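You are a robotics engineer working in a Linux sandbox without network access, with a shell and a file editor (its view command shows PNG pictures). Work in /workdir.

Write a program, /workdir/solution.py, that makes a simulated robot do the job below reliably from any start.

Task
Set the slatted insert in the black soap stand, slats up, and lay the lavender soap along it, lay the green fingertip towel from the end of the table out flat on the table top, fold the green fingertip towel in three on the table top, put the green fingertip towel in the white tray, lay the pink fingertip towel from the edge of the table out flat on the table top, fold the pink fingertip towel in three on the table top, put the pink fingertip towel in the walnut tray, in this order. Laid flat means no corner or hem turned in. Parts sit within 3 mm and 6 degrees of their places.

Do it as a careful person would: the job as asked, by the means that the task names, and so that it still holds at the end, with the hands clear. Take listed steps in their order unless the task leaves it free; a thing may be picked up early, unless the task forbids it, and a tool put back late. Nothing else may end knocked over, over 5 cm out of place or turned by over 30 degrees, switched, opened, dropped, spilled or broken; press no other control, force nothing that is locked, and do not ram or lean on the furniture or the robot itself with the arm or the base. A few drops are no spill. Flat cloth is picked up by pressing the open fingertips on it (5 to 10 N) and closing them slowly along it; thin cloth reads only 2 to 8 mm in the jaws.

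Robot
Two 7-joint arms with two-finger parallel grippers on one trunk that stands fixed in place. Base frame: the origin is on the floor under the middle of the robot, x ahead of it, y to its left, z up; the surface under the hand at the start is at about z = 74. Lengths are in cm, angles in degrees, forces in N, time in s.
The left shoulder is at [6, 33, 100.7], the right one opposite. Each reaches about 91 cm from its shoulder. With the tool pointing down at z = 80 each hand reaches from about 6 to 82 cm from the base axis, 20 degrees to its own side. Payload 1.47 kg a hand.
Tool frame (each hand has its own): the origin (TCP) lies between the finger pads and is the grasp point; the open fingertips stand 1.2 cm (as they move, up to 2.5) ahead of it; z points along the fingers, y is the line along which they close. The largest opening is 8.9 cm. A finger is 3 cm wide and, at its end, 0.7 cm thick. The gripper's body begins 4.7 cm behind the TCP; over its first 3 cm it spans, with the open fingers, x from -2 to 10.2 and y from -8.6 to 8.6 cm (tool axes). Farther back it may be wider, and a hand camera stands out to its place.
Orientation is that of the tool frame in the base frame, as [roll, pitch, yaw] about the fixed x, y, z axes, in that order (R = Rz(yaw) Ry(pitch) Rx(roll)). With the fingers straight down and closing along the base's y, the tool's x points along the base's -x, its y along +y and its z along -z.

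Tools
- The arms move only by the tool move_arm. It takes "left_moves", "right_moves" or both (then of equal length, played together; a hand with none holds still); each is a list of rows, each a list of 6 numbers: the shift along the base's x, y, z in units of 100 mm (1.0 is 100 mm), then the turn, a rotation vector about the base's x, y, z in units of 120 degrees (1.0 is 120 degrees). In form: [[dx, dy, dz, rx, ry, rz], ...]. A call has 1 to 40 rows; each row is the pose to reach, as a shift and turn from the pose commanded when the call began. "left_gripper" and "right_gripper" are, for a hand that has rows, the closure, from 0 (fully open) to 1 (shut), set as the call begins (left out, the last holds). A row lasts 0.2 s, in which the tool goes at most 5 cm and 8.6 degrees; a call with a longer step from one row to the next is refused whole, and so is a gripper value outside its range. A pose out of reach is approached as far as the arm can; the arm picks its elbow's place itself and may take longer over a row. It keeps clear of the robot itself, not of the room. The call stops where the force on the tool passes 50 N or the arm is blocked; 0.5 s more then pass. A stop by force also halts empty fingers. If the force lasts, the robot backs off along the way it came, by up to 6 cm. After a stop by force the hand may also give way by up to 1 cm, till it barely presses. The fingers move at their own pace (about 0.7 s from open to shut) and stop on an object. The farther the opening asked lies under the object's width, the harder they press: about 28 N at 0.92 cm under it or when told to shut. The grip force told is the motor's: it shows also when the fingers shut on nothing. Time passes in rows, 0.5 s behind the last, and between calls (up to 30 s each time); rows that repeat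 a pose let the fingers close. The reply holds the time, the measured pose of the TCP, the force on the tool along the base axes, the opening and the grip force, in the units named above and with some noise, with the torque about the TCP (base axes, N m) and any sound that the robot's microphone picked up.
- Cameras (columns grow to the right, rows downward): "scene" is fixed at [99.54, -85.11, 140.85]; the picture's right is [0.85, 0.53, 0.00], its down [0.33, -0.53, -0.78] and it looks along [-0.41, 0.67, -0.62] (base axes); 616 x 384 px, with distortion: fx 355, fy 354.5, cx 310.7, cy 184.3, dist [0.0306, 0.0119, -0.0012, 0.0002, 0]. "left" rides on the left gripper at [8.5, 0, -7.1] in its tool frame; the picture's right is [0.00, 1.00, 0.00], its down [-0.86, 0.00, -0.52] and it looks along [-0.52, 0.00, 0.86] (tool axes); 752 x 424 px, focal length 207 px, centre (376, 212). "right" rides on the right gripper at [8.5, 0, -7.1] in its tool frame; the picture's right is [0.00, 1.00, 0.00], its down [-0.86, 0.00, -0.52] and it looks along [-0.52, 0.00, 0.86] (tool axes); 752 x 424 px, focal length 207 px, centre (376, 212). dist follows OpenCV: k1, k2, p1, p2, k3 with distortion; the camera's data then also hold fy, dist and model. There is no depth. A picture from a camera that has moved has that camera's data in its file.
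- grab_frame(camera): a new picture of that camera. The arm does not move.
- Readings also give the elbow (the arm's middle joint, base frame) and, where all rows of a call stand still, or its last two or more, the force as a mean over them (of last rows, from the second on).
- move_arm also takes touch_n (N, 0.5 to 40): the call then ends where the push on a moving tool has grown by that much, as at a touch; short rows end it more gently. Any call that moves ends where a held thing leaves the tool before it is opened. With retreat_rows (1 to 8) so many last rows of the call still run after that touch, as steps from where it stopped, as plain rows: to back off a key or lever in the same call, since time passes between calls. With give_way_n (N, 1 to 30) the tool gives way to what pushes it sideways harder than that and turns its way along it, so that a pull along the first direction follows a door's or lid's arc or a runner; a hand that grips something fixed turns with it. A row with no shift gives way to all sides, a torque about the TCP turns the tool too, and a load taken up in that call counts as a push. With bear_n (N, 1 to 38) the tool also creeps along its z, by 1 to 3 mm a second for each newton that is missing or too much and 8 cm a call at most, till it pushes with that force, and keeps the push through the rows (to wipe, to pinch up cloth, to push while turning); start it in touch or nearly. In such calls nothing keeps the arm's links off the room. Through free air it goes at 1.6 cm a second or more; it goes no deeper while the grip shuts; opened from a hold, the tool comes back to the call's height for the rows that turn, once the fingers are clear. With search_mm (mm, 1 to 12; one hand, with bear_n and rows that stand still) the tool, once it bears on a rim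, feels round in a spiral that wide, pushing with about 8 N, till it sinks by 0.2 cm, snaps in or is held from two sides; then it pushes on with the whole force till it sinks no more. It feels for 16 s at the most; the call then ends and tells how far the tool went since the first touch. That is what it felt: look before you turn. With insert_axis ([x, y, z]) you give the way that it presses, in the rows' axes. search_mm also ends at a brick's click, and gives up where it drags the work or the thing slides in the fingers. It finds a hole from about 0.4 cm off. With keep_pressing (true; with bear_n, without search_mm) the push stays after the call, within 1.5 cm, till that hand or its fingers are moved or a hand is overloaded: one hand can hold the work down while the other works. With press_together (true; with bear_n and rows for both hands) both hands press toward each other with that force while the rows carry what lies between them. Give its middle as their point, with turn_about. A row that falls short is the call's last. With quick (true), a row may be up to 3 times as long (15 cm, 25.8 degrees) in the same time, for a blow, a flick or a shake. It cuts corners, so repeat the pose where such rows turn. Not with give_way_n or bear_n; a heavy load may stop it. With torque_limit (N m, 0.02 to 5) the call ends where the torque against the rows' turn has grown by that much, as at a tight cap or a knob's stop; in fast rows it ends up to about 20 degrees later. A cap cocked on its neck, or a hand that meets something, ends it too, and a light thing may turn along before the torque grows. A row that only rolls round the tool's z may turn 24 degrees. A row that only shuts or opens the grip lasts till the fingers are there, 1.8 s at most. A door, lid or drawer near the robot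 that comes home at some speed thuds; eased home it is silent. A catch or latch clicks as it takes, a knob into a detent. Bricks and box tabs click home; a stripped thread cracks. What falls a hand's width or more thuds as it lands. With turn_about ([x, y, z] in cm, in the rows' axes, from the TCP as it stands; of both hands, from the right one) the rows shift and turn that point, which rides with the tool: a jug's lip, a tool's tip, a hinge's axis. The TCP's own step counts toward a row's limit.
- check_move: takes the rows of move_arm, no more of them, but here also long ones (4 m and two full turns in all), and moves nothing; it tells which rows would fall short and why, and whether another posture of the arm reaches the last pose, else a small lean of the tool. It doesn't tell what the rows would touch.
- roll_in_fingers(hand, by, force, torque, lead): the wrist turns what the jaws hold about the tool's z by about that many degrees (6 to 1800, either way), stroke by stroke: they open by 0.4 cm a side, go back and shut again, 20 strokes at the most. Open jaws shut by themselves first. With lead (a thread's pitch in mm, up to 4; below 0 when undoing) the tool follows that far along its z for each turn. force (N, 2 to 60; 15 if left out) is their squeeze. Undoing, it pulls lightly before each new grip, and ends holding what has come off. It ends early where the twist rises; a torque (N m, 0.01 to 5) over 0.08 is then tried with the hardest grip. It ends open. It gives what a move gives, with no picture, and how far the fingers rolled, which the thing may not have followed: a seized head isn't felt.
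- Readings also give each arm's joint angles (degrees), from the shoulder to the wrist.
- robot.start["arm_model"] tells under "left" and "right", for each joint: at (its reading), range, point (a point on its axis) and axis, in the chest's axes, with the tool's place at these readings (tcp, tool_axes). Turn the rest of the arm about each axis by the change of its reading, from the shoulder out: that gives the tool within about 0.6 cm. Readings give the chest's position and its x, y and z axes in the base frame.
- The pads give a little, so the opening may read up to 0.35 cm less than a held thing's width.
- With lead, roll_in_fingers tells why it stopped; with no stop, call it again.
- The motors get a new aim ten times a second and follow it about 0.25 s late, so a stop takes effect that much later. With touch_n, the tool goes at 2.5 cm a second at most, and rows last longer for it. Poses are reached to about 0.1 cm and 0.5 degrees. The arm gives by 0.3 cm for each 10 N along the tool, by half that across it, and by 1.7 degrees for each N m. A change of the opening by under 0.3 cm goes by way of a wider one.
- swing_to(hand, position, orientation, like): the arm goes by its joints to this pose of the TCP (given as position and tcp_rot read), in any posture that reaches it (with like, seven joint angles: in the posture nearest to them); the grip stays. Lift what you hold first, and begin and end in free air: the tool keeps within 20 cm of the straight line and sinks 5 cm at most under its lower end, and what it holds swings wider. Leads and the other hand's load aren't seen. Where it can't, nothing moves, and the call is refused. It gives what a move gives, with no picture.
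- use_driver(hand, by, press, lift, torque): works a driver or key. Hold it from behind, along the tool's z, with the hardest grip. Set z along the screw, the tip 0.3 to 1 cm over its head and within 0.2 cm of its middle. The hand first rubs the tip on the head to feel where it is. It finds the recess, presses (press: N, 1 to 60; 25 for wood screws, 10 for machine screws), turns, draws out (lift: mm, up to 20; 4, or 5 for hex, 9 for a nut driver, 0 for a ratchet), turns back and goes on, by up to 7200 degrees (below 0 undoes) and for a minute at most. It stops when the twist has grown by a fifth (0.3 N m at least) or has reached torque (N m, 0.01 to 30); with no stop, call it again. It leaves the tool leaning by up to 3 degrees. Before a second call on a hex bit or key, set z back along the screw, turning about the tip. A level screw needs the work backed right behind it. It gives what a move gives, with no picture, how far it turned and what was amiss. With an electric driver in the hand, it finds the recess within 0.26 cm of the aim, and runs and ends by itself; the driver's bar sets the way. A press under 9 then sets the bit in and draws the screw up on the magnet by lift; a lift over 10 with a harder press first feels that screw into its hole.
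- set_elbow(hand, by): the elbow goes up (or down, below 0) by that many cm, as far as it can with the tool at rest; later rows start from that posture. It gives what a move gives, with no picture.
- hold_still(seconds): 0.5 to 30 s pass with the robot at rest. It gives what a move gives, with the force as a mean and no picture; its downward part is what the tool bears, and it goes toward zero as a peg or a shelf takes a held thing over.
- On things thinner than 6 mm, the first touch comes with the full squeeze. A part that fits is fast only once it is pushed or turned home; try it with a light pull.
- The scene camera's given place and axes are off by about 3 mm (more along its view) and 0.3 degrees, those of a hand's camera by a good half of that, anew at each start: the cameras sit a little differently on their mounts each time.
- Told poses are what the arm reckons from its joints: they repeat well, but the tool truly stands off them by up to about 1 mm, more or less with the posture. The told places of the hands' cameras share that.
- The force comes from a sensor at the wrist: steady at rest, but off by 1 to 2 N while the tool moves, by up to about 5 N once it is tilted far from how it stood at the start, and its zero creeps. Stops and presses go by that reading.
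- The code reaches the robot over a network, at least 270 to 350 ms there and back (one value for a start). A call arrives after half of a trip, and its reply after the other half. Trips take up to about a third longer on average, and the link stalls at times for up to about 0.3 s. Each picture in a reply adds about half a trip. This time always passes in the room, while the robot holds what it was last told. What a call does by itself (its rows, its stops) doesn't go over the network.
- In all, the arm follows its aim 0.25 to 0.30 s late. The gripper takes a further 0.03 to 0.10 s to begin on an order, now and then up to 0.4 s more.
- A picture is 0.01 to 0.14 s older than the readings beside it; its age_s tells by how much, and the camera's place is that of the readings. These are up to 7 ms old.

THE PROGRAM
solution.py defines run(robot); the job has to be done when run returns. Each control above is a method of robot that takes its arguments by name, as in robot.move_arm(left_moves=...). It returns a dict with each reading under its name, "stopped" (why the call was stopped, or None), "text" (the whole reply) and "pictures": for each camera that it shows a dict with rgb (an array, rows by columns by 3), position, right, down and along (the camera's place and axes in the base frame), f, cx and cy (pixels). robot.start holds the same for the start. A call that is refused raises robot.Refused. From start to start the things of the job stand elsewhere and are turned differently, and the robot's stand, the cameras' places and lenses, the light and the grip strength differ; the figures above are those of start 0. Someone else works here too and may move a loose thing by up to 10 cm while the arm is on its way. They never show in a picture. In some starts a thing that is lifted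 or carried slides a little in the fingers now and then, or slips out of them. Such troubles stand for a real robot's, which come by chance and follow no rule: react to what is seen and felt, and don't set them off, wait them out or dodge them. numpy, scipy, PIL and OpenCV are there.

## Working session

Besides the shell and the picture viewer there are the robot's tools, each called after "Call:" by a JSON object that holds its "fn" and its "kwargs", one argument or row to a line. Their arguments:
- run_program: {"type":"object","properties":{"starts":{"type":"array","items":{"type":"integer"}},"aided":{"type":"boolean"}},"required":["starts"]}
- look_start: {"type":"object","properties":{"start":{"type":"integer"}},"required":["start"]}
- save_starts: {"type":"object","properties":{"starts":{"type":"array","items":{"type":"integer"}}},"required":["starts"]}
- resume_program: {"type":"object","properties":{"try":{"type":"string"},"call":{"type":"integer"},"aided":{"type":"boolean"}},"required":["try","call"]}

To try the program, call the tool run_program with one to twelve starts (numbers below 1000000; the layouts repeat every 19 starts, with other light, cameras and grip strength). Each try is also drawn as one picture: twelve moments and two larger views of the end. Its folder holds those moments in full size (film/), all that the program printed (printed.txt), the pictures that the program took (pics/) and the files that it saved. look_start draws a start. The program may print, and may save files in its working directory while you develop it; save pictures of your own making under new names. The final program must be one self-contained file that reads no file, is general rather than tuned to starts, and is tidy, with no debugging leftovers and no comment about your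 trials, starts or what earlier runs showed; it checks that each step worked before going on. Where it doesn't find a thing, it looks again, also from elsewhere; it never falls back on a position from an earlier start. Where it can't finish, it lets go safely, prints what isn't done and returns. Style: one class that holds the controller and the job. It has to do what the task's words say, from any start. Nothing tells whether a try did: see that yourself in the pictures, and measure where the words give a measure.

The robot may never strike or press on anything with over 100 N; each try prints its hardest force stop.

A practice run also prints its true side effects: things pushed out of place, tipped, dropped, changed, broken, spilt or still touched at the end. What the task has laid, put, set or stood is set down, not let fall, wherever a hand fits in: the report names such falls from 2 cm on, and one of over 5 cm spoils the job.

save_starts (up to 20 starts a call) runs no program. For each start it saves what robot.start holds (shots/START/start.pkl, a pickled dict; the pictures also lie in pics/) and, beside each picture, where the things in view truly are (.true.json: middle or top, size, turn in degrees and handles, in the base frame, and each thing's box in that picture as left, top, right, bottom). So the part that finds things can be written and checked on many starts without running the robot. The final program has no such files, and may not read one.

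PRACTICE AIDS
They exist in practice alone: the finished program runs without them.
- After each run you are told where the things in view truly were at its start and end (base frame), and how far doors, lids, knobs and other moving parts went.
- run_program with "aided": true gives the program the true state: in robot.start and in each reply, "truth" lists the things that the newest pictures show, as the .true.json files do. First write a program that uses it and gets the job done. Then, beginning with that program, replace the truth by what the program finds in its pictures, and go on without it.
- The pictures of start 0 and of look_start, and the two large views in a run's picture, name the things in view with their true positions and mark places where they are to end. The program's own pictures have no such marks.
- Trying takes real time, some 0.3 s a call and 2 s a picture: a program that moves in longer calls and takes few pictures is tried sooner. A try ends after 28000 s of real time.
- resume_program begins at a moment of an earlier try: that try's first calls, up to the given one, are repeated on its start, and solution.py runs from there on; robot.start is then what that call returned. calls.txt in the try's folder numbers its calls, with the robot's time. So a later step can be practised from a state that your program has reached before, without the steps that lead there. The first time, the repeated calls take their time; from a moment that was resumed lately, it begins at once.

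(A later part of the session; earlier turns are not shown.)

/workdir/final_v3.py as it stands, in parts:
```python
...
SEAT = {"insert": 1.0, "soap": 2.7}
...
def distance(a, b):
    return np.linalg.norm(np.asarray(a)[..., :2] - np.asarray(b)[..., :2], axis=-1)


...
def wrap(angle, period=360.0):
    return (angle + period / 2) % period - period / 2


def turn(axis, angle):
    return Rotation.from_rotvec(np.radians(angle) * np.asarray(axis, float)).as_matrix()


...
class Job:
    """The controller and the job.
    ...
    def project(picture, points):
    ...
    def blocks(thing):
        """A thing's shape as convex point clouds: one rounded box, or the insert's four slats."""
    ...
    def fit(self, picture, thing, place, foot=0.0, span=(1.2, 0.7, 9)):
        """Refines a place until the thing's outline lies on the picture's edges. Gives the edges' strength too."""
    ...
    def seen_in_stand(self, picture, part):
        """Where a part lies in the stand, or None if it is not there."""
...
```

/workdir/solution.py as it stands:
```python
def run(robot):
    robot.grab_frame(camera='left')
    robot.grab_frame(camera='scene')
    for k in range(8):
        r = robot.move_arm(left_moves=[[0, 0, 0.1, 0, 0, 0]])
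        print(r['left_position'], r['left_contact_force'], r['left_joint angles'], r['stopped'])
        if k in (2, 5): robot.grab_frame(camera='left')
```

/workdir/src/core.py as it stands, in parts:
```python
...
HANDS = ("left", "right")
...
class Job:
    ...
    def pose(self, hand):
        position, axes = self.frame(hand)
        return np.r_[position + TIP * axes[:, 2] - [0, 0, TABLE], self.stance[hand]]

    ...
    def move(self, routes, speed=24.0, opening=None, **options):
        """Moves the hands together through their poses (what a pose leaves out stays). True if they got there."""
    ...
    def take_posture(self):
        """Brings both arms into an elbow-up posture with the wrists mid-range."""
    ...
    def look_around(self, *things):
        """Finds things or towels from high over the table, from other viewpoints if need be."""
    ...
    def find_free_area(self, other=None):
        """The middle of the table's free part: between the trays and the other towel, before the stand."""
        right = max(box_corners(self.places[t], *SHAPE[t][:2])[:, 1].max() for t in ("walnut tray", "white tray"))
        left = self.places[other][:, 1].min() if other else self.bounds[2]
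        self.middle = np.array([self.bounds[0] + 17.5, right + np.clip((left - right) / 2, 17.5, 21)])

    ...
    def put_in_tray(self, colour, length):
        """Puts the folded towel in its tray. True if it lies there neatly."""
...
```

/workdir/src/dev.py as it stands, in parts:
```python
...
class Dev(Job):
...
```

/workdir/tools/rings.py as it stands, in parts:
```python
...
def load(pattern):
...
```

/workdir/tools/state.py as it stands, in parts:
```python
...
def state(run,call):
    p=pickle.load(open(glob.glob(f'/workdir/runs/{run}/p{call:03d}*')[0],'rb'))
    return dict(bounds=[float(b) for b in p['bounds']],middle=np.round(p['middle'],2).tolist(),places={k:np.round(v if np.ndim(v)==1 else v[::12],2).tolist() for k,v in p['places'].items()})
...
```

View /workdir/view/a.png

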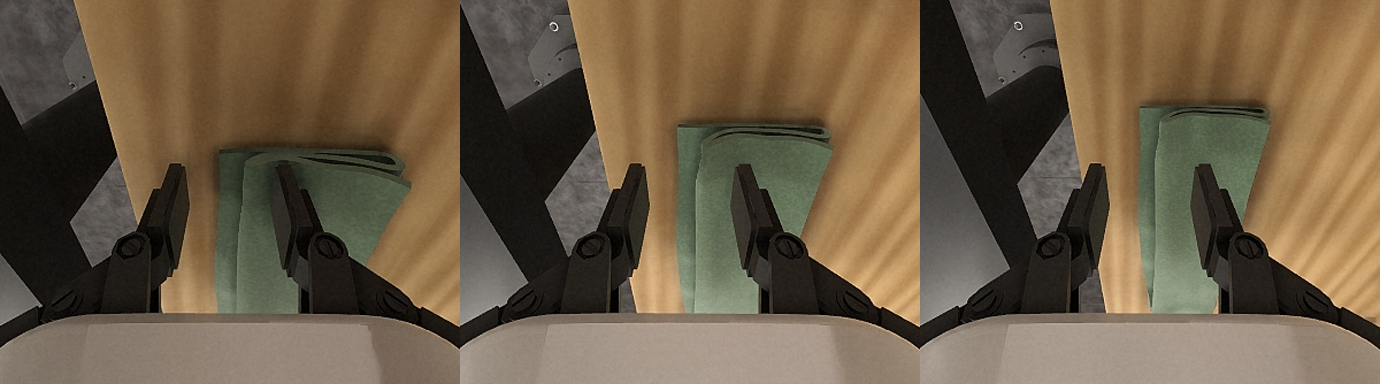

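```bash
cd /workdir && cat tools/build.py; cat src/z_dev.py 2>/dev/null || ls src; cat tools/t_stand_un.py; python3 -c "
import json,glob
f=sorted(glob.glob('/workdir/shots/*/pics/*scene.true.json')+glob.glob('/workdir/shots/*/*scene.true.json'))[0]
print(f); print(open(f).read()[:900])"
```

```text
import sys,pickle,glob
sig={s:(lambda d:d['left_position']+d['right_position'])(pickle.load(open(f'/workdir/shots/{s}/start.pkl','rb'))) for s in range(19)}
core=''.join(open(f).read() for f in sorted(glob.glob('/workdir/src/[a-f]_*.py')))
open('/workdir/src/core.py','w').write(core)
if sys.argv[1]=='final':
    text=''.join(l for l in core.splitlines(True) if '# DEV' not in l)
else:
    text=core.split('\ndef run(robot)')[0]+open('/workdir/src/dev.py').read().replace('{SIGS}',repr(sig))+open(sys.argv[1]).read()
open('/workdir/solution.py','w').write(text)
compile(text,'solution.py','exec')
a_base.py
b_eye.py
c_parts.py
core.py
core_old.py
d_cloth.py
dev.py
e_fold.py
eye.py
import sys,glob,json,cv2,numpy as np,importlib.util
spec=importlib.util.spec_from_file_location('s','/workdir/final_v2.py'); S=importlib.util.module_from_spec(spec); spec.loader.exec_module(S)
np.set_printoptions(precision=2,suppress=True,legacy='1.25')
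class R: start={}
def pic(f):
    j={k:np.array(v) if isinstance(v,list) else v for k,v in json.load(open(f)).items()}
    j['rgb']=cv2.imread(f[:-4]+'png')[...,::-1].copy(); j['gap']=8.88; return j
J=S.Job(R); J.bounds=(20,-100,60); d=sys.argv[1]; st=np.array([float(sys.argv[2]),float(sys.argv[3]),90]); T=[]
for f in sorted(glob.glob(d+'/pics/*_[lr]*.json')):
    p=pic(f)
    if S.distance(p['position'],st)<3 and p['position'][2]<96:
        sc,s=J.fit(p,'stand',st); J.places['stand']=s
        i,so=J.seen_in_stand(p,'insert'),J.seen_in_stand(p,'soap')
        print(f.split('/')[-1],p['position'],'stand',s-st,'insert',None if i is None else i-s,'soap',None if so is None else so-s)
        c=J.project(p,np.r_[st[:2],76]).astype(int); t=cv2.resize(p['rgb'][max(c[1]-85,0):c[1]+85,c[0]-85:c[0]+85,::-1],(340,340),interpolation=cv2.INTER_CUBIC)
        cv2.putText(t,f.split('/')[-1][:3],(2,14),0,0.5,(0,255,255),1); T.append(t)
T+=[0*T[0]]*(-len(T)%4); cv2.imwrite('/workdir/view/a.png',np.vstack([np.hstack(T[i:i+4]) for i in range(0,len(T),4)]))
/workdir/shots/0/pics/000_scene.true.json
{"time_s": 0.0, "things": [{"name": "slatted insert", "centre": [81.0, 1.1, 74.8], "size": [10.0, 5.6, 1.7], "yaw": 19.0, "tilt": 0, "foot_top_z": [74.0, 75.7], "box": [393, 175, 429, 195]}, {"name": "lavender soap", "centre": [64.5, -19.9, 75.1], "size": [6.8, 4.2, 2.2], "yaw": -33.0, "tilt": 0, "foot_top_z": [74.0, 76.2], "box": [316, 194, 339, 217]}, {"name": "fingertip towel", "centre": [63.7, 25.4, 76.5], "corners": [[56.8, 17.4, 74.3], [66.1, 17.0, 75.5], [71.0, 33.5, 74.8], [63.5, 33.0, 74.9]], "top_z": 81.0, "own_corners": [[68.5, 24.6, 74.3], [63.5, 16.5, 74.3], [56.8, 17.4, 74.3], [71.7, 29.7, 74.3]], "lies_open": 0.23, "box": [360, 117, 415, 149]}, {"name": "table top", "top": [70.0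, -30.5, 74.0], "size": [135.0, 85.0], "yaw": -90.0}, {"name": "tray white", "top": [54.7, -52.9, 74.6], "size": [33.5, 13.5], "yaw": -2.0}, {"name": "fingertip towel", "centre": [40.0, 23.2, 76.0],
```

```bash
cd /workdir && cat src/dev.py; ls exp; cat src/a_base.py | grep -n DEV; grep -n DEV src/[b-e]_*.py
```

```text
import time, pickle, sys
np.set_printoptions(precision=2, suppress=True, linewidth=200, legacy='1.25')
SIG = {SIGS}
ARM = {'at': [36.45, -24.29, -15.56, 121.73, -6.4, 81.83, -156.89], 'point': [[6.0, 33.0, 0.0], [6.0, 33.0, 0.0], [-3.7, 40.16, 26.71], [0.85, 38.55, 28.79], [33.37, 25.61, 31.54], [33.37, 25.61, 31.54], [40.36, 22.62, 21.83]], 'axis': [[0.0, 0.0, -1.0], [0.5941, 0.8044, 0.0], [0.3309, -0.2444, -0.9115], [0.3757, 0.9202, -0.1103], [-0.9103, 0.3887, 0.1423], [0.3927, 0.9197, 0.0], [0.0001, 0.0, 1.0]]}
class Dev(Job):
    def __init__(self, robot):
        self.t0 = time.time(); self.f = open('log.txt', 'w'); self.n = 0; self.truth = robot.start.get('truth'); self.seen = {}
        super().__init__(robot)
        self.note_truth(robot.start)
    def note_truth(self, r):
        if r.get('truth'):
            self.truth = r['truth']
            for t in r['truth']: self.seen[t['name']] = t
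    def log(self, *a):
        print(f"[{time.time()-self.t0:4.0f} {self.state['time']:5.1f} #{self.n}]", *a, file=self.f, flush=True)
    def call(self, name, **args):
        if name == 'swing_to': self.log('preswing', args['hand'], np.round(self.pose(args['hand'])[:3]), np.round(self.state[args['hand'] + '_joint angles']), np.round(self.state[args['hand'] + '_elbow']))
        try: r = super().call(name, **args)
        except self.robot.Refused as e: self.log('REFUSED', name, str(e)[:200]); raise
        self.n += 1; self.note_truth(r)
        who = []; fr = sys._getframe(1)
        while fr and len(who) < 3:
            if fr.f_code.co_name not in ('call', 'move', 'jaws', 'picture', 'release', '<genexpr>', '<listcomp>', '<dictcomp>'): who.append(fr.f_code.co_name)
            fr = fr.f_back
        if name == 'move_arm':
            s = ' '.join(f"{h[0].upper()}{np.round(self.pose(h)[:3],1).tolist()} F{r[h+'_contact_force']} g{self.gap(h)}" for h in HANDS if h + '_moves' in args)
            extra = ' | '.join(l for l in r['text'].split('\n') if not l.startswith(('time', 'left_', 'right_', 'chest', 'left joints', 'right joints')))
            extra = extra.replace('the force on the tool changed by as much as was asked', 'TOUCH').split('; the commanded pose')[0]
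            import re
            tally = re.findall(r'(?:hardest press of base|stops so far)[^|]*\|? ?', extra)
            for t in tally: extra = extra.replace(t, '')
            tally = ' '.join(t.strip(' |') for t in tally)
            if tally != getattr(self, 'tally', ''): extra = 'NEW ' + tally + ' ' + extra
            self.tally = tally
            self.log('mv', '<'.join(who[:2]), len(args.get('left_moves') or args.get('right_moves')), s, extra[:260], *(['ELBOW', round(self.heel() - self.bounds[2], 1), r['left_joint angles'][:4]] if self.bounds and self.heel() > self.bounds[2] + 10.8 else []))
        elif name == 'grab_frame':
            p = dict(r['pictures'][args['camera']]); p['truth'] = r.get('truth'); p['who'] = who; p['state'] = {k: v for k, v in self.state.items() if k not in ('pictures', 'text', 'truth')}
            p['gap'] = self.state.get(args['camera'] + '_finger_gap'); p['middle'] = self.middle; p['bounds'] = self.bounds; p['places'] = dict(self.places); p["tag"] = getattr(self, "tag", ""); p["colour"] = getattr(self, "colour", "green")
            rgb = p.pop('rgb'); p['png'] = cv2.imencode('.png', rgb)[1]
            pickle.dump(p, open(f'p{self.n:03d}_{args["camera"]}.pkl', 'wb'))
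            self.log('pic', args['camera'], '<'.join(who), [(t['own_corners'], t['lies_open']) for t in (r.get('truth') or []) if 'towel' in t['name'] and self.middle is not None and distance(t['centre'], self.middle) < 22])
        else: self.log(name, args.get('hand'), r.get('stopped'), 'NEW' if 'leant' in r['text'] else '')
        return r
    def heel(self):
        m = ARM; R = np.eye(3); t = np.zeros(3); q = self.state['left_joint angles']
        for i in range(4):
            Ri = turn(unit(m['axis'][i]), q[i] - m['at'][i]); p = np.array(m['point'][i]); t = R @ (p - Ri @ p) + t; R = R @ Ri
        p, a = R @ m['point'][4] + t, R @ unit(m['axis'][4]); e = np.array(self.state['left_elbow']) - [0, 0, 100.71]
        return (p + a * ((e - p) @ a))[1]
    def layout(self):
        p = np.array(self.robot.start['left_position'] + self.robot.start['right_position'])
        return min(SIG, key=lambda k: np.linalg.norm(p - SIG[k]))
    def begin(self):
        self.take_posture()
        self.look_around('stand', 'insert', 'soap', 'walnut tray', 'white tray', 'green', 'pink')
        self.find_free_area('pink'); self.log('bounds', self.bounds, 'middle', self.middle)

    def snap(self):
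        self.call('grab_frame', camera='scene')
    def rejoin(self, data):
        self.bounds, self.middle = data['bounds'], np.array(data['middle'])
        self.places = {k: np.array(v) for k, v in data['places'].items()}
        for h in HANDS:
            yaw = heading(-self.frame(h)[1][:, 0]); self.stance[h] = np.array([SIDE[h] * 200 + wrap(yaw - SIDE[h] * 200), 13 * (h == 'right'), 0])
carry.py
d57.py
d71.py
d71p.py
d88.py
d94.py
e1.py
e10.py
e11.py
e12.py
e13.py
e14.py
e15.py
e16.py
e17.py
e2.py
e3.py
e4.py
e5.py
e6.py
e7.py
e8.py
e9.py
fold.py
scoop.py
src/b_eye.py:165:                self.log("look", thing, round(score, 2), place if thing in SHAPE else place is not None and place.mean(0))  # DEV
src/c_parts.py:36:        self.log("close", thing, round(score, 2), place, expected)  # DEV
src/c_parts.py:39:            self.log("rough", thing, round(clear, 2), rough)  # DEV
src/c_parts.py:64:        self.log("in stand", part, round(score, 2), place - stand)  # DEV
src/c_parts.py:106:        self.log("held", held - goal)  # DEV
src/c_parts.py:109:        self.log("rest", rest)  # DEV
src/c_parts.py:125:            self.log("plan", part, hand, pitch, direct)  # DEV
src/d_cloth.py:56:        self.log("flat?", np.round(lengths, 1), round(bulge, 1), round(self.area(ring), 2))  # DEV
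src/d_cloth.py:66:        self.colour = colour  # DEV
src/d_cloth.py:158:        self.log("drawn", distance(self.pose("left"), self.pose("right")))  # DEV
src/d_cloth.py:192:                self.log("trailed", round(length, 1), round(angle))  # DEV
src/d_cloth.py:194:                    self.tag = "doubled"  # DEV
src/d_cloth.py:225:                self.tag = "clear"  # DEV
src/d_cloth.py:235:                self.tag = "hem"; self.log("hems", [round(h[0], 1) for h in hems])  # DEV
src/d_cloth.py:238:                self.tag = "trail"  # DEV
src/e_fold.py:8:        self.log("strip?", np.round(sides, 1), round(self.area(ring), 2))  # DEV
src/e_fold.py:36:            self.log("tray", tray, round(clear, 2), rough)  # DEV
src/e_fold.py:84:        self.log("in tray?", round(distance(place, self.places[tray]), 2), round(beyond, 2))  # DEV
src/e_fold.py:94:            self.tag = "tray"  # DEV
src/e_fold.py:109:            self.tag = "fold"  # DEV
src/e_fold.py:124:                self.log("DONE", steps[0][0])  # DEV
```

```bash
cd /workdir && cat > exp/e18.py <<'EOF'

def run(robot):
    J = Dev(robot); J.stance['left'][0] = 270; J.stance['right'][0] = -270
    J.move({h: [[*J.pose(h)[:2], 5]] for h in HANDS}, speed=6)
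    J.take_posture()
    J.look_around('stand', 'walnut tray', 'white tray', 'green', 'pink')
    J.find_free_area('pink')
    print(J.put_in_tray('green', 30.0), J.state['text'][-200:])
EOF
python3 tools/build.py exp/e18.py
```

```text
(no output)
```

Call:
{"fn": "resume_program", "kwargs": {
  "try": "036_start245",
  "call": 105
}}

```text
start 245: the program crashed; ended at 262 s after 14 calls; force stops 0; side effects: none; picture: runs/044_start245/film.png
truly, at the start (base frame, cm): slatted insert middle [65.1, -9.0, 74.8], turned -174.0 degrees; lavender soap middle [77.4, -13.0, 75.1], turned -122.0 degrees; fingertip towel middle [63.7, 35.3, 76.5], its own corners [[68.6, 34.5, 74.3], [63.5, 26.4, 74.3], [56.8, 27.4, 74.3], [71.7, 39.6, 74.3]], 23% lying open; table top top [70.0, -20.5, 74.0], turned -90.0 degrees; tray white top [48.8, -41.3, 74.6], turned -2.0 degrees; fingertip towel middle [44.9, 37.7, 75.8], its own corners [[48.1, 45.1, 74.3], [54.6, 35.6, 74.3], [32.9, 35.0, 74.3], [46.5, 42.2, 75.8]], 36% lying open; tray walnut top [50.8, -23.0, 74.6], turned 3.0 degrees; blue pyjama top middle [67.4, -75.0, 76.9], its own corners (two of the hem, then the upper outer ends) [[72.2, -77.0, 74.2], [65.6, -76.4, 74.1], [58.8, -77.0, 74.1], [73.9, -71.2, 74.1]], the middle of its top edge [61.9, -73.5, 76.2], 20% lying open; white tray middle [48.8, -41.3, 75.3], turned -2.0 degrees
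truly, at the end (base frame, cm): slatted insert middle [67.1, 1.4, 75.8], turned -90.0 degrees; lavender soap middle [67.1, 1.5, 77.8], turned 90.0 degrees; fingertip towel middle [37.8, 5.4, 75.0], its own corners [[41.6, -9.2, 76.5], [41.7, 19.9, 76.6], [32.7, 20.2, 74.3], [33.5, -9.4, 75.0]], 38% lying open; table top top [70.0, -20.5, 74.0], turned -90.0 degrees; tray white top [48.8, -41.3, 74.6], turned -2.0 degrees; fingertip towel middle [44.9, 37.7, 75.8], its own corners [[48.1, 45.1, 74.3], [54.6, 35.6, 74.3], [32.9, 35.0, 74.3], [46.5, 42.2, 75.8]], 36% lying open; tray walnut top [50.8, -23.0, 74.6], turned 3.0 degrees; soap stand middle [67.0, 1.5, 74.9], turned -90.0 degrees; white tray middle [48.8, -41.3, 75.3], turned -2.0 degrees
Traceback (most recent call last):
  File "solution.py", line 1012, in run
    J.look_around('stand', 'walnut tray', 'white tray', 'green', 'pink')
    ~~~~~~~~~~~~~^^^^^^^^^^^^^^^^^^^^^^^^^^^^^^^^^^^^^^^^^^^^^^^^^^^^^^^
  File "solution.py", line 399, in look_around
    raise LookupError("cannot find: " + ", ".join(missing))
LookupError: cannot find: stand
```

```bash
cd /workdir && sed -i "s/J.look_around('stand', /J.places['stand'] = np.array([67, 1.5, 90]); J.look_around(/" exp/e18.py && python3 tools/build.py exp/e18.py
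```

```text
(no output)
```

Call:
{"fn": "resume_program", "kwargs": {
  "try": "036_start245",
  "call": 105
}}

```text
start 245: the program ran to its end; ended at 299 s after 26 calls; force stops 0; side effects: none; picture: runs/045_start245/film.png
truly, at the start (base frame, cm): slatted insert middle [65.1, -9.0, 74.8], turned -174.0 degrees; lavender soap middle [77.4, -13.0, 75.1], turned -122.0 degrees; fingertip towel middle [63.7, 35.3, 76.5], its own corners [[68.6, 34.5, 74.3], [63.5, 26.4, 74.3], [56.8, 27.4, 74.3], [71.7, 39.6, 74.3]], 23% lying open; table top top [70.0, -20.5, 74.0], turned -90.0 degrees; tray white top [48.8, -41.3, 74.6], turned -2.0 degrees; fingertip towel middle [44.9, 37.7, 75.8], its own corners [[48.1, 45.1, 74.3], [54.6, 35.6, 74.3], [32.9, 35.0, 74.3], [46.5, 42.2, 75.8]], 36% lying open; tray walnut top [50.8, -23.0, 74.6], turned 3.0 degrees; blue pyjama top middle [67.4, -75.0, 76.9], its own corners (two of the hem, then the upper outer ends) [[72.2, -77.0, 74.2], [65.6, -76.4, 74.1], [58.8, -77.0, 74.1], [73.9, -71.2, 74.1]], the middle of its top edge [61.9, -73.5, 76.2], 20% lying open; white tray middle [48.8, -41.3, 75.3], turned -2.0 degrees
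truly, at the end (base frame, cm): slatted insert middle [67.1, 1.4, 75.8], turned -90.0 degrees; lavender soap middle [67.1, 1.5, 77.8], turned 90.0 degrees; fingertip towel middle [48.1, -41.3, 75.5], its own corners [[33.5, -43.2, 76.8], [62.5, -45.5, 76.9], [62.1, -36.4, 74.9], [32.8, -38.2, 74.9]], 37% lying open; table top top [70.0, -20.5, 74.0], turned -90.0 degrees; tray white top [48.8, -41.3, 74.6], turned -2.0 degrees; fingertip towel middle [44.9, 37.7, 75.8], its own corners [[48.1, 45.1, 74.3], [54.6, 35.6, 74.3], [32.9, 35.0, 74.3], [46.5, 42.2, 75.8]], 36% lying open; tray walnut top [50.8, -23.0, 74.6], turned 3.0 degrees; white tray middle [48.8, -41.3, 75.3], turned -2.0 degrees; walnut tray middle [50.8, -23.0, 75.3], turned 3.0 degrees
True the tool's z of: [220.0, -200.0]
right joints allow a turn about the tool's z of: [200.0, -210.0]
chest position: [-0.01, -0.01, 100.69]
chest axes: [[1.0, 0.0, 0.0], [0.0, 1.0, 0.0], [0.0, 0.0, 1.0]]
```

```bash
cd /workdir && cat > tools/t_stand2.py <<'EOF'
# last measurement of insert and soap in each unaided run, relative to the stand
import sys,glob,json,cv2,numpy as np,importlib.util
from multiprocessing import Pool
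spec=importlib.util.spec_from_file_location('s','/workdir/final_v3.py'); S=importlib.util.module_from_spec(spec); spec.loader.exec_module(S)
np.set_printoptions(precision=2,suppress=True,legacy='1.25',linewidth=200)
class R: start={}
def pic(f):
    j={k:np.array(v) if isinstance(v,list) else v for k,v in json.load(open(f)).items()}
    j['rgb']=cv2.imread(f[:-4]+'png')[...,::-1].copy(); j['gap']=8.88; return j
def one(d):
    J=S.Job(R); J.bounds=(20,-100,60)
    fs=sorted(glob.glob(d+'/pics/*_[lr]*.json')); last=pic(fs[-1]); st=np.r_[last['position'][:2],90]
    st=max((J.fit(last,'stand',st+[dx,dy,0]) for dx in (-.7,.7) for dy in (-1.2,0,1.2)),key=lambda p:p[0])[1]
    out=[]
    for f in fs:
        j=json.load(open(f))
        if S.distance(j['position'],st)<3 and 91<j['position'][2]<96:
            p=pic(f); sc,s=J.fit(p,'stand',st); J.places['stand']=s
            so=J.seen_in_stand(p,'soap'); i=None if so is not None else J.seen_in_stand(p,'insert')
            out.append(f.split('/')[-1][:5]+(' -' if i is None and so is None else (' I' if so is None else ' S')+str(((i if so is None else so)-s)[:2])))
    return d[-3:]+' '+str(st)+' '+' '.join(out)
if __name__=='__main__':
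    with Pool(4) as P:
        for r in P.map(one,sorted(glob.glob(sys.argv[1]))): print(r)
EOF
nproc; python3 tools/t_stand2.py 'runs/036_*'
```

```text
2
230 [67.    1.65 90.  ] 009_l - 025_l I[ 0.06 -0.01] 028_r I[0.04 0.19] 044_r S[0.09 0.96] 058_r S[0.22 0.18] 072_r S[0.03 0.02] 086_r S[0.12 0.82] 099_r S[-0.03  0.02] 112_r S[0.11 1.19] 125_r S[0.22 1.28] 137_r S[0.11 0.04] 400_l S[0.15 0.16]
231 [62.31 -3.68 90.  ] 022_r - 039_r I[ 0.03 -0.07] 041_r I[ 0.03 -0.03] 058_r S[0.1  0.02] 240_r S[0.1  0.02]
232 [61.89 -3.66 90.  ] 009_l - 025_l I[-0.02 -0.04] 028_r I[0.   0.02] 044_r S[0.03 0.04] 272_r S[0.03 0.04]
233 [67.01  1.51 90.18] 009_l - 025_l I[ 0.05 -0.02] 036_l I[0.05 0.  ] 053_l S[0.07 0.  ] 236_l S[ 0.07 -0.01]
235 [66.78  1.49 90.86] 030_l - 051_l I[ 0.09 -0.1 ] 054_l I[ 0.09 -0.04] 056_l I[ 0.09 -0.08] 065_l I[ 0.09 -0.04] 068_l I[ 0.09 -0.1 ] 070_l I[ 0.08 -0.02] 086_l S[0.01 0.02] 279_l S[0.01 0.03]
236 [66.97  1.4  90.  ] 025_l - 041_l I[-0.03 -0.07] 044_l I[-0.03 -0.09] 060_l S[ 0.05 -0.18] 073_l S[-0.04  0.  ] 272_l S[-0.04  0.  ]
237 [67.04  1.44 90.  ] 009_l - 025_l I[-0.03 -0.04] 028_r I[-0.02  0.06] 044_r S[ 0.04 -0.05] 464_l S[0.08 0.1 ]
239 [62.11  6.77 90.  ] 009_l - 025_l I[-0.01  0.06] 028_r I[-0.01  0.12] 044_r S[0.03 0.03] 288_l S[ 0.01 -0.1 ]
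240 [62.29 -3.27 90.  ] 009_l - 025_l I[-0.03 -0.09] 028_r I[-0.03 -0.03] 040_r I[-0.04 -0.02] 046_r I[-0.03 -0.03] 063_r S[-0.03  0.09] 247_r S[-0.03  0.07]
242 [66.96  6.47 90.  ] 009_l - 025_l I[ 0.06 -0.06] 028_r I[0.07 0.01] 045_r S[0.22 0.46] 059_r S[ 0.04 -0.15] 073_r S[-0.03 -0.06] 408_l S[-0.04 -0.15]
245 [48.86  6.68 87.39] 
246 [ 62.02 -23.46  90.18] 009_r - 025_r I[0.01 0.07] 028_r I[0.01 0.07] 045_r S[-0.06  0.17] 058_r S[0.09 0.  ] 279_r S[0.08 0.  ]
```

```bash
cd /workdir && ls runs/036_start230/pics | grep png | head -40 | tr '\n' ' '; cat > tools/t_held.py <<'EOF'
import sys,glob,json,cv2,numpy as np,importlib.util
spec=importlib.util.spec_from_file_location('s','/workdir/final_v3.py'); S=importlib.util.module_from_spec(spec); spec.loader.exec_module(S)
np.set_printoptions(precision=2,suppress=True,legacy='1.25',linewidth=200)
class R: start={}
def pic(f):
    j={k:np.array(v) if isinstance(v,list) else v for k,v in json.load(open(f)).items()}
    j['rgb']=cv2.imread(f[:-4]+'png')[...,::-1].copy(); j['gap']=8.88; return j
J=S.Job(R); J.bounds=(20,-100,60); d=sys.argv[1]; st=np.array([float(sys.argv[2]),float(sys.argv[3]),90]); T=[]
for f in sorted(glob.glob(d+'/pics/*_[lr]*.json')):
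    p=pic(f)
    if S.distance(p['position'],st)<10 and p['position'][2]<91 and int(f.split('/')[-1][:3])>int(sys.argv[4]):
        sc,h=J.fit(p,'soap',st,3.8,(1.8,0.6,6)); print(f.split('/')[-1],p['position'],round(sc,2),h-st)
        im=cv2.resize(p['rgb'][...,::-1],None,fx=2,fy=2,interpolation=cv2.INTER_CUBIC)
        b=J.blocks('soap')[0]; w=b@S.turn([0,0,1],h[2]).T+[h[0],h[1],77.8]
        cv2.polylines(im,[cv2.convexHull(J.project(p,w)*2+.5).round().astype(np.int32)],True,(0,255,0),1)
        t=im[230:630,600:904].copy(); cv2.putText(t,f.split('/')[-1][:3],(2,14),0,0.5,(0,255,255),1); T.append(t)
T+=[0*T[0]]*(-len(T)%4); cv2.imwrite('/workdir/view/a.png',np.vstack([np.hstack(T[i:i+4]) for i in range(0,len(T),4)]))
EOF
python3 tools/t_held.py runs/036_start230 67.0 1.6 30
```

```text
000_left.png 000_right.png 000_scene.png 005_left.png 006_right.png 009_left.png 011_left.png 018_left.png 025_left.png 028_right.png 030_right.png 037_right.png 044_right.png 051_right.png 058_right.png 065_right.png 072_right.png 078_right.png 086_right.png 092_right.png 099_right.png 105_right.png 112_right.png 118_right.png 125_right.png 130_right.png 137_right.png 140_left.png 148_right.png 156_right.png 165_right.png 181_right.png 197_right.png 211_right.png 213_right.png 229_right.png 231_right.png 244_right.png 252_right.png 260_right.png 037_right.json [66.69  9.92 87.95] 0.72 [-0.6  -0.52 -5.64]
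051_right.json [66.58 10.04 87.81] 0.79 [-0.51 -0.05 -0.15]
065_right.json [66.55  9.96 87.78] 0.79 [-0.61 -0.16 -0.21]
078_right.json [66.6   9.95 87.74] 0.73 [-0.77 -0.91 -4.8 ]
092_right.json [66.65  9.99 87.8 ] 0.78 [-0.57 -0.05 -1.05]
105_right.json [66.67  9.98 87.83] 0.74 [-0.71 -1.19 -5.28]
118_right.json [66.53 10.08 87.82] 0.72 [-0.58 -1.28 -1.29]
130_right.json [66.64 10.08 87.82] 0.79 [-0.56 -0.   -0.63]
```

View /workdir/view/a.png

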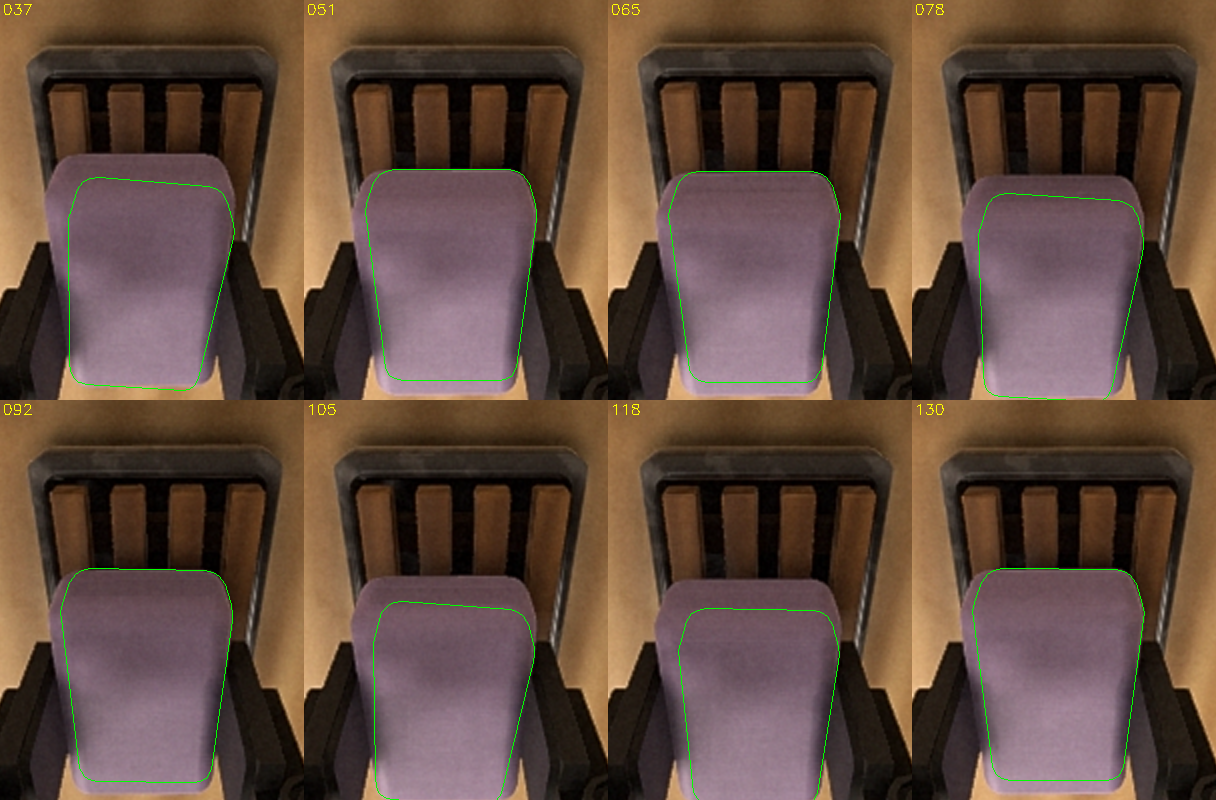

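```bash
cd /workdir && cat > tools/t_held2.py <<'EOF'
# first placements: how well would each estimator of the held part have predicted where it ended?
import sys,glob,json,cv2,numpy as np,importlib.util,pickle
from multiprocessing import Pool
spec=importlib.util.spec_from_file_location('s','/workdir/final_v3.py'); S=importlib.util.module_from_spec(spec); spec.loader.exec_module(S)
np.set_printoptions(precision=2,suppress=True,legacy='1.25',linewidth=200)
class R: start={}
def pic(f):
    j={k:np.array(v) if isinstance(v,list) else v for k,v in json.load(open(f)).items()}
    j['rgb']=cv2.imread(f[:-4]+'png')[...,::-1].copy(); j['gap']=8.88; return j
def one(d):
    cv2.setNumThreads(1)
    J=S.Job(R); J.bounds=(20,-100,60)
    fs=sorted(glob.glob(d+'/pics/*_[lr]*.json')); last=pic(fs[-1]); st=np.r_[last['position'][:2],90]
    if '245' in d: return []
    st=max((J.fit(last,'stand',st+[dx,dy,0]) for dx in (-.7,.7) for dy in (-1.2,0,1.2)),key=lambda p:p[0])[1]
    P=[np.array(json.load(open(f))['position']) for f in fs]; out=[]; done=set(); lastI=None
    insp=[S.distance(p,st)<3 and 91<p[2]<96 for p in P]
    for k,f in enumerate(fs):
        if S.distance(P[k],st)<10 and P[k][2]<91 and insp[k+1]:
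            b=max(i for i in range(k) if insp[i]); before,after,held=pic(fs[b]),pic(fs[k+1]),pic(f)
            s0=J.fit(before,'stand',st)[1]; J.places['stand']=s0; i0=J.seen_in_stand(before,'insert')
            s1=J.fit(after,'stand',st)[1]; J.places['stand']=s1; so=J.seen_in_stand(after,'soap')
            part='soap' if so is not None else 'insert'
            if part in done: continue
            done.add(part); lies=so if so is not None else J.seen_in_stand(after,'insert')
            if lies is None or (part=='soap' and i0 is None): continue
            goal=s0+((i0-s0)/2 if part=='soap' else 0)
            old=J.fit(held,part,goal,3.8,(1.8,0.6,6)); zs=np.arange(3.2,4.7,0.15)
            fits=[J.fit(held,part,goal,z,(1.8,0.6,6)) for z in zs]
            out.append(dict(run=d[-3:],f=f,part=part,goal=goal,lies=lies-s1+s0,old=old,zs=zs,fits=fits,top=-held['down'],hand=f[-10:-5]))
    return out
if __name__=='__main__':
    with Pool(2) as P: r=sum(P.map(one,sorted(glob.glob('runs/03[456]_*'))),[])
    pickle.dump(r,open('/tmp/held.pkl','wb'))
EOF
time python3 tools/t_held2.py && python3 - <<'EOF'
import pickle,numpy as np
np.set_printoptions(precision=2,suppress=True,linewidth=200)
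r=pickle.load(open('/tmp/held.pkl','rb'))
for part in ('insert','soap'):
    A=[]
    for x in r:
        if x['part']!=part: continue
        k=int(np.argmax([f[0] for f in x['fits']])); sg=np.sign(x['top'][1])
        e=(x['lies']-x['goal'])[:2]; n=e+(x['old'][1]-x['fits'][k][1])[:2]
        A.append([e[0]*sg,e[1]*sg,n[0]*sg,n[1]*sg,x['zs'][k]])
        print(x['run'],part[:4],x['hand'][-4:],np.array(A[-1]),round(float(x['old'][0]),2),round(float(x['fits'][k][0]),2))
    A=np.array(A); print(part,'median',np.median(A,0),'sd',A.std(0),'mad',1.48*np.median(np.abs(A-np.median(A,0)),0))
EOF
```

```text
200 inse ight [ 0.04  0.03  0.04 -0.02  3.95] 1.04 1.1
201 inse left [-0.07 -0.02 -0.07 -0.06  3.95] 0.96 1.02
202 inse left [ 0.04  0.06  0.04 -0.01  3.95] 1.0 1.03
203 inse ight [0.03 0.17 0.03 0.05 4.1 ] 0.98 1.07
204 inse left [-0.01  0.04 -0.01 -0.02  3.95] 0.96 1.0
205 inse left [-0.04  0.02 -0.04  0.02  3.8 ] 1.04 1.04
206 inse ight [ 0.02  0.17 -0.    0.01  4.25] 0.79 1.06
207 inse ight [-0.07  0.06 -0.08 -0.06  4.1 ] 0.98 1.09
208 inse ight [ 0.01 -0.09  0.   -0.01  3.5 ] 0.95 1.12
209 inse ight [-0.    0.04  0.   -0.03  3.95] 1.2 1.24
210 inse ight [-0.11  0.03 -0.12 -0.08  4.1 ] 0.96 1.06
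211 inse left [-0.03  0.06 -0.03  0.06  3.8 ] 1.02 1.02
212 inse ight [-0.05  0.08 -0.06 -0.03  4.1 ] 0.87 1.02
213 inse left [0.06 0.11 0.06 0.27 3.35] 0.84 0.96
214 inse left [0.07 0.   0.08 0.11 3.5 ] 0.94 1.06
215 inse left [-0.11  0.04 -0.1  -0.08  4.1 ] 0.97 1.03
216 inse left [0.06 0.07 0.06 0.07 3.8 ] 0.99 0.99
218 inse left [-0.04  0.15 -0.04  0.08  3.95] 1.01 1.04
222 inse ight [ 0.03 -0.    0.04  0.07  3.65] 1.08 1.08
225 inse ight [0.01 0.04 0.01 0.04 3.8 ] 1.08 1.08
227 inse ight [-0.02 -0.   -0.02 -0.    3.8 ] 1.06 1.06
229 inse ight [0.05 0.13 0.05 0.01 4.1 ] 0.95 1.01
230 inse left [-0.06  0.01 -0.06  0.15  3.5 ] 0.95 1.03
231 inse ight [ 0.03 -0.07  0.03 -0.    3.65] 0.98 1.03
232 inse left [ 0.02  0.04  0.02 -0.03  3.95] 0.96 0.98
233 inse left [-0.05  0.02 -0.05  0.06  3.65] 0.98 1.03
235 inse left [-0.09  0.1  -0.08  0.19  3.5 ] 0.94 1.07
236 inse left [ 0.03  0.07  0.03 -0.    3.95] 0.96 1.0
237 inse left [0.03 0.04 0.03 0.11 3.65] 1.01 1.01
239 inse left [ 0.01 -0.06  0.01 -0.06  3.8 ] 1.0 1.0
240 inse left [0.03 0.09 0.03 0.09 3.8 ] 0.96 0.96
242 inse left [-0.06  0.06 -0.06  0.12  3.65] 0.96 0.97
246 inse ight [0.01 0.07 0.01 0.04 3.95] 1.05 1.12
insert median [0.01 0.04 0.   0.01 3.8 ] sd [0.05 0.06 0.05 0.08 0.22] mad [0.05 0.04 0.06 0.07 0.22]
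200 soap ight [ 0.06  0.09  0.06 -0.02  3.95] 1.02 1.14
201 soap ight [ 0.03 -0.12  0.02 -0.03  3.65] 1.04 1.1
202 soap ight [-0.05 -0.09 -0.05  0.    3.65] 1.03 1.11
203 soap ight [ 0.07  0.05  0.07 -0.04  3.95] 1.08 1.13
204 soap ight [ 0.   -0.04  0.   -0.04  3.8 ] 1.07 1.07
205 soap ight [ 0.12  0.21  0.01 -0.01  4.25] 0.84 1.14
206 soap ight [ 0.08 -0.07 -0.06 -0.38  4.4 ] 0.81 1.12
207 soap ight [-0.02  0.14 -0.02  0.06  3.95] 0.98 1.09
208 soap ight [ 0.01 -0.1   0.05 -0.03  3.65] 1.11 1.21
209 soap ight [0.04 0.11 0.04 0.   3.95] 1.17 1.2
210 soap ight [ 0.04  0.08  0.04 -0.09  4.1 ] 0.98 1.16
211 soap ight [ 0.   -0.03  0.   -0.03  3.8 ] 1.12 1.12
212 soap ight [ 0.03  0.34 -0.01  0.15  4.1 ] 0.89 1.08
213 soap ight [-0.   -0.06 -0.   -0.06  3.8 ] 1.22 1.22
214 soap left [-0.15 -0.14 -0.16  0.05  3.5 ] 1.05 1.23
215 soap ight [ 0.01 -0.13  0.02 -0.29  4.1 ] 0.97 1.11
216 soap left [-0.08 -0.01 -0.08  0.07  3.65] 1.19 1.22
217 soap left [-0.09 -0.04 -0.08  0.05  3.65] 1.09 1.16
218 soap ight [ 0.06  0.24  0.01 -0.04  4.25] 0.79 1.05
222 soap ight [0.1 0.1 0.1 0.1 3.8] 1.17 1.17
225 soap ight [ 0.04 -0.15 -0.    0.02  3.5 ] 1.01 1.14
227 soap ight [ 0.02  0.06  0.02 -0.04  3.95] 1.13 1.13
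228 soap ight [-0.03  0.22 -0.04  0.13  3.95] 1.02 1.12
229 soap ight [0.2  0.37 0.05 0.06 4.4 ] 0.82 1.13
230 soap ight [ 0.07  0.87 -0.17 -0.32  4.55] 0.77 1.14
231 soap ight [0.08 0.03 0.08 0.03 3.8 ] 1.09 1.09
232 soap ight [0.03 0.03 0.03 0.03 3.8 ] 1.16 1.16
233 soap left [-0.04  0.   -0.04  0.    3.8 ] 1.23 1.23
235 soap left [ 0.03 -0.03 -0.03  0.15  3.5 ] 1.08 1.29
236 soap left [-0.07  0.14 -0.07  0.03  3.95] 1.14 1.2
237 soap ight [ 0.05 -0.08 -0.01 -0.32  4.25] 0.82 1.08
239 soap ight [ 0.03 -0.03  0.03 -0.03  3.8 ] 1.06 1.06
240 soap ight [-0.02  0.1  -0.    0.01  3.95] 0.99 1.06
242 soap ight [ 0.18  0.45  0.1  -0.03  4.25] 0.79 1.02
246 soap ight [-0.06  0.14 -0.06  0.05  3.95] 1.06 1.16
soap median [0.03 0.03 0.   0.   3.95] sd [0.07 0.2  0.06 0.12 0.26] mad [0.06 0.15 0.05 0.06 0.22]
real	1m25.726s
user	2m23.725s
sys	0m13.497s
```

```bash
cd /workdir && cat > tools/t_stand3.py <<'EOF'
# in-stand measurement against truth, with heights fixed and fitted
import sys,glob,json,cv2,numpy as np,importlib.util,pickle
from multiprocessing import Pool
spec=importlib.util.spec_from_file_location('s','/workdir/final_v3.py'); S=importlib.util.module_from_spec(spec); spec.loader.exec_module(S)
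class R: start={}
ZS=np.arange(-0.6,0.61,0.15)
def one(d):
    cv2.setNumThreads(1); J=S.Job(R); out=[]; seen=set()
    for f in sorted(glob.glob(d+'/p*.pkl')):
        p=pickle.load(open(f,'rb'))
        if 'inspect_stand' not in p['who'] or not p['truth']: continue
        T={t['name']:t for t in p['truth']}
        if 'soap stand' not in T: continue
        st=np.r_[T['soap stand']['centre'][:2],T['soap stand']['yaw']]
        if S.distance(p['position'],st)>2.5: continue
        part=None
        for n,k in (('slatted insert','insert'),('lavender soap','soap')):
            if n in T and S.distance(T[n]['centre'],st)<0.8: part,tr=k,np.r_[T[n]['centre'][:2],T[n]['yaw']]
        if part is None: continue
        key=(part,f[-9:],tuple(tr))
        if key in seen: continue
        seen.add(key)
        p['rgb']=cv2.imdecode(p['png'],1); st[2]=90+S.wrap(st[2]-90,180)
        fs=[J.fit(p,'stand',st,z) for z in ZS]; fp=[J.fit(p,part,fs[4][1],S.SEAT[part]+z,(1.5,0.7,9)) for z in ZS]
        out.append(dict(f=f,part=part,st=st,tr=tr,fs=fs,fp=fp,top=-p['down']))
    return out
if __name__=='__main__':
    with Pool(2) as P: r=sum(P.map(one,sorted(glob.glob('runs/02[4-9]_*')+glob.glob('runs/03[0-3]_*'))),[])
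    pickle.dump(r,open('/tmp/st.pkl','wb')); print(len(r))
EOF
time python3 tools/t_stand3.py && cat > tools/t_stand4.py <<'EOF'
import pickle,numpy as np
np.set_printoptions(precision=3,suppress=True,linewidth=200)
r=pickle.load(open('/tmp/st.pkl','rb')); ZS=np.arange(-0.6,0.61,0.15)
best=lambda F:int(np.argmax([f[0] for f in F]))
for part in ('insert','soap'):
  for hand in ('left','ight'):
    X=[x for x in r if x['part']==part and hand in x['f']]
    if not X: continue
    print(part,hand,len(X),'z stand',np.mean([ZS[best(x['fs'])] for x in X]).round(2),'z part',np.mean([ZS[best(x['fp'])] for x in X]).round(2), 'corr',np.corrcoef([best(x['fs']) for x in X],[best(x['fp']) for x in X])[0,1].round(2))
    for name,a,b in (('fixed',lambda x:4,lambda x:4),('stand free',lambda x:best(x['fs']),lambda x:4),('both free',lambda x:best(x['fs']),lambda x:best(x['fp'])),('as part',lambda x:best(x['fp']),lambda x:best(x['fp']))):
        E=np.array([((x['fp'][b(x)][1]-x['fs'][a(x)][1])-(x['tr']-x['st']))[:2] for x in X])
        print('   ',name.ljust(10),'mean',E.mean(0),'sd',E.std(0),'max',np.abs(E).max(0))
EOF
python3 tools/t_stand4.py
```

```text
125
insert left 12 z stand -0.05 z part 0.04 corr 0.92
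    fixed      mean [-0.016 -0.058] sd [0.023 0.049] max [0.053 0.171]
    stand free mean [-0.016 -0.042] sd [0.023 0.044] max [0.053 0.106]
    both free  mean [-0.015 -0.031] sd [0.022 0.041] max [0.048 0.084]
    as part    mean [-0.015 -0.051] sd [0.024 0.035] max [0.045 0.108]
insert ight 71 z stand 0.11 z part 0.25 corr 0.86
    fixed      mean [-0.009 -0.012] sd [0.039 0.079] max [0.122 0.281]
    stand free mean [-0.012 -0.004] sd [0.039 0.079] max [0.136 0.269]
    both free  mean [-0.01  -0.017] sd [0.038 0.054] max [0.123 0.134]
    as part    mean [-0.014 -0.003] sd [0.039 0.056] max [0.138 0.179]
soap left 9 z stand -0.08 z part 0.15 corr 0.92
    fixed      mean [-0.012 -0.068] sd [0.026 0.025] max [0.052 0.115]
    stand free mean [-0.011 -0.046] sd [0.027 0.038] max [0.052 0.109]
    both free  mean [-0.011 -0.028] sd [0.024 0.02 ] max [0.048 0.064]
    as part    mean [-0.014 -0.08 ] sd [0.024 0.021] max [0.048 0.115]
soap ight 33 z stand 0.07 z part 0.4 corr 0.84
    fixed      mean [0.005 0.011] sd [0.04  0.033] max [0.108 0.062]
    stand free mean [0.003 0.019] sd [0.039 0.031] max [0.099 0.084]
    both free  mean [ 0.009 -0.02 ] sd [0.039 0.032] max [0.099 0.085]
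    as part    mean [-0.001  0.019] sd [0.038 0.037] max [0.089 0.093]
real	2m20.667s
user	3m37.678s
sys	0m21.088s
```

```bash
cd /workdir && cat > tools/v10.py <<'EOF'
# all survey pictures of an unaided run between two picture numbers
import sys,glob,json,cv2,numpy as np
def top(f,c,half,h,n):
    j=json.load(open(f)); im=cv2.imread(f[:-4]+'png')
    X,Y=np.meshgrid(c[0]+np.linspace(half,-half,n),c[1]+np.linspace(half,-half,n),indexing='ij')
    r=np.dstack([X,Y,0*X+74+h])-j['position']; d=r@j['along']
    return cv2.remap(im,np.float32(j['cx']-.5+j['f']*(r@j['right'])/d),np.float32(j['cy']-.5+j['f']*(r@j['down'])/d),cv2.INTER_CUBIC)
T=[]; size,cols=int(sys.argv[4]),int(sys.argv[5])
for f in sorted(glob.glob(sys.argv[1]+'/pics/*_[lr]*.json')):
    k=int(f.split('/')[-1].split('_')[0]); p=np.array(json.load(open(f))['position'])
    if int(sys.argv[2])<=k<=int(sys.argv[3]) and 110<p[2]<116:
        t=top(f,p[:2]-[4.6,0],24,0.4,size); cv2.putText(t,str(k),(2,11),0,0.42,(0,255,255),1); T.append(t)
T+=[0*T[0]]*(-len(T)%cols)
cv2.imwrite('/workdir/view/a.png',np.vstack([np.hstack(T[i:i+cols]) for i in range(0,len(T),cols)]))
EOF
python3 tools/v10.py runs/036_start237 129 434 150 9
```

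```text
(no output)
```

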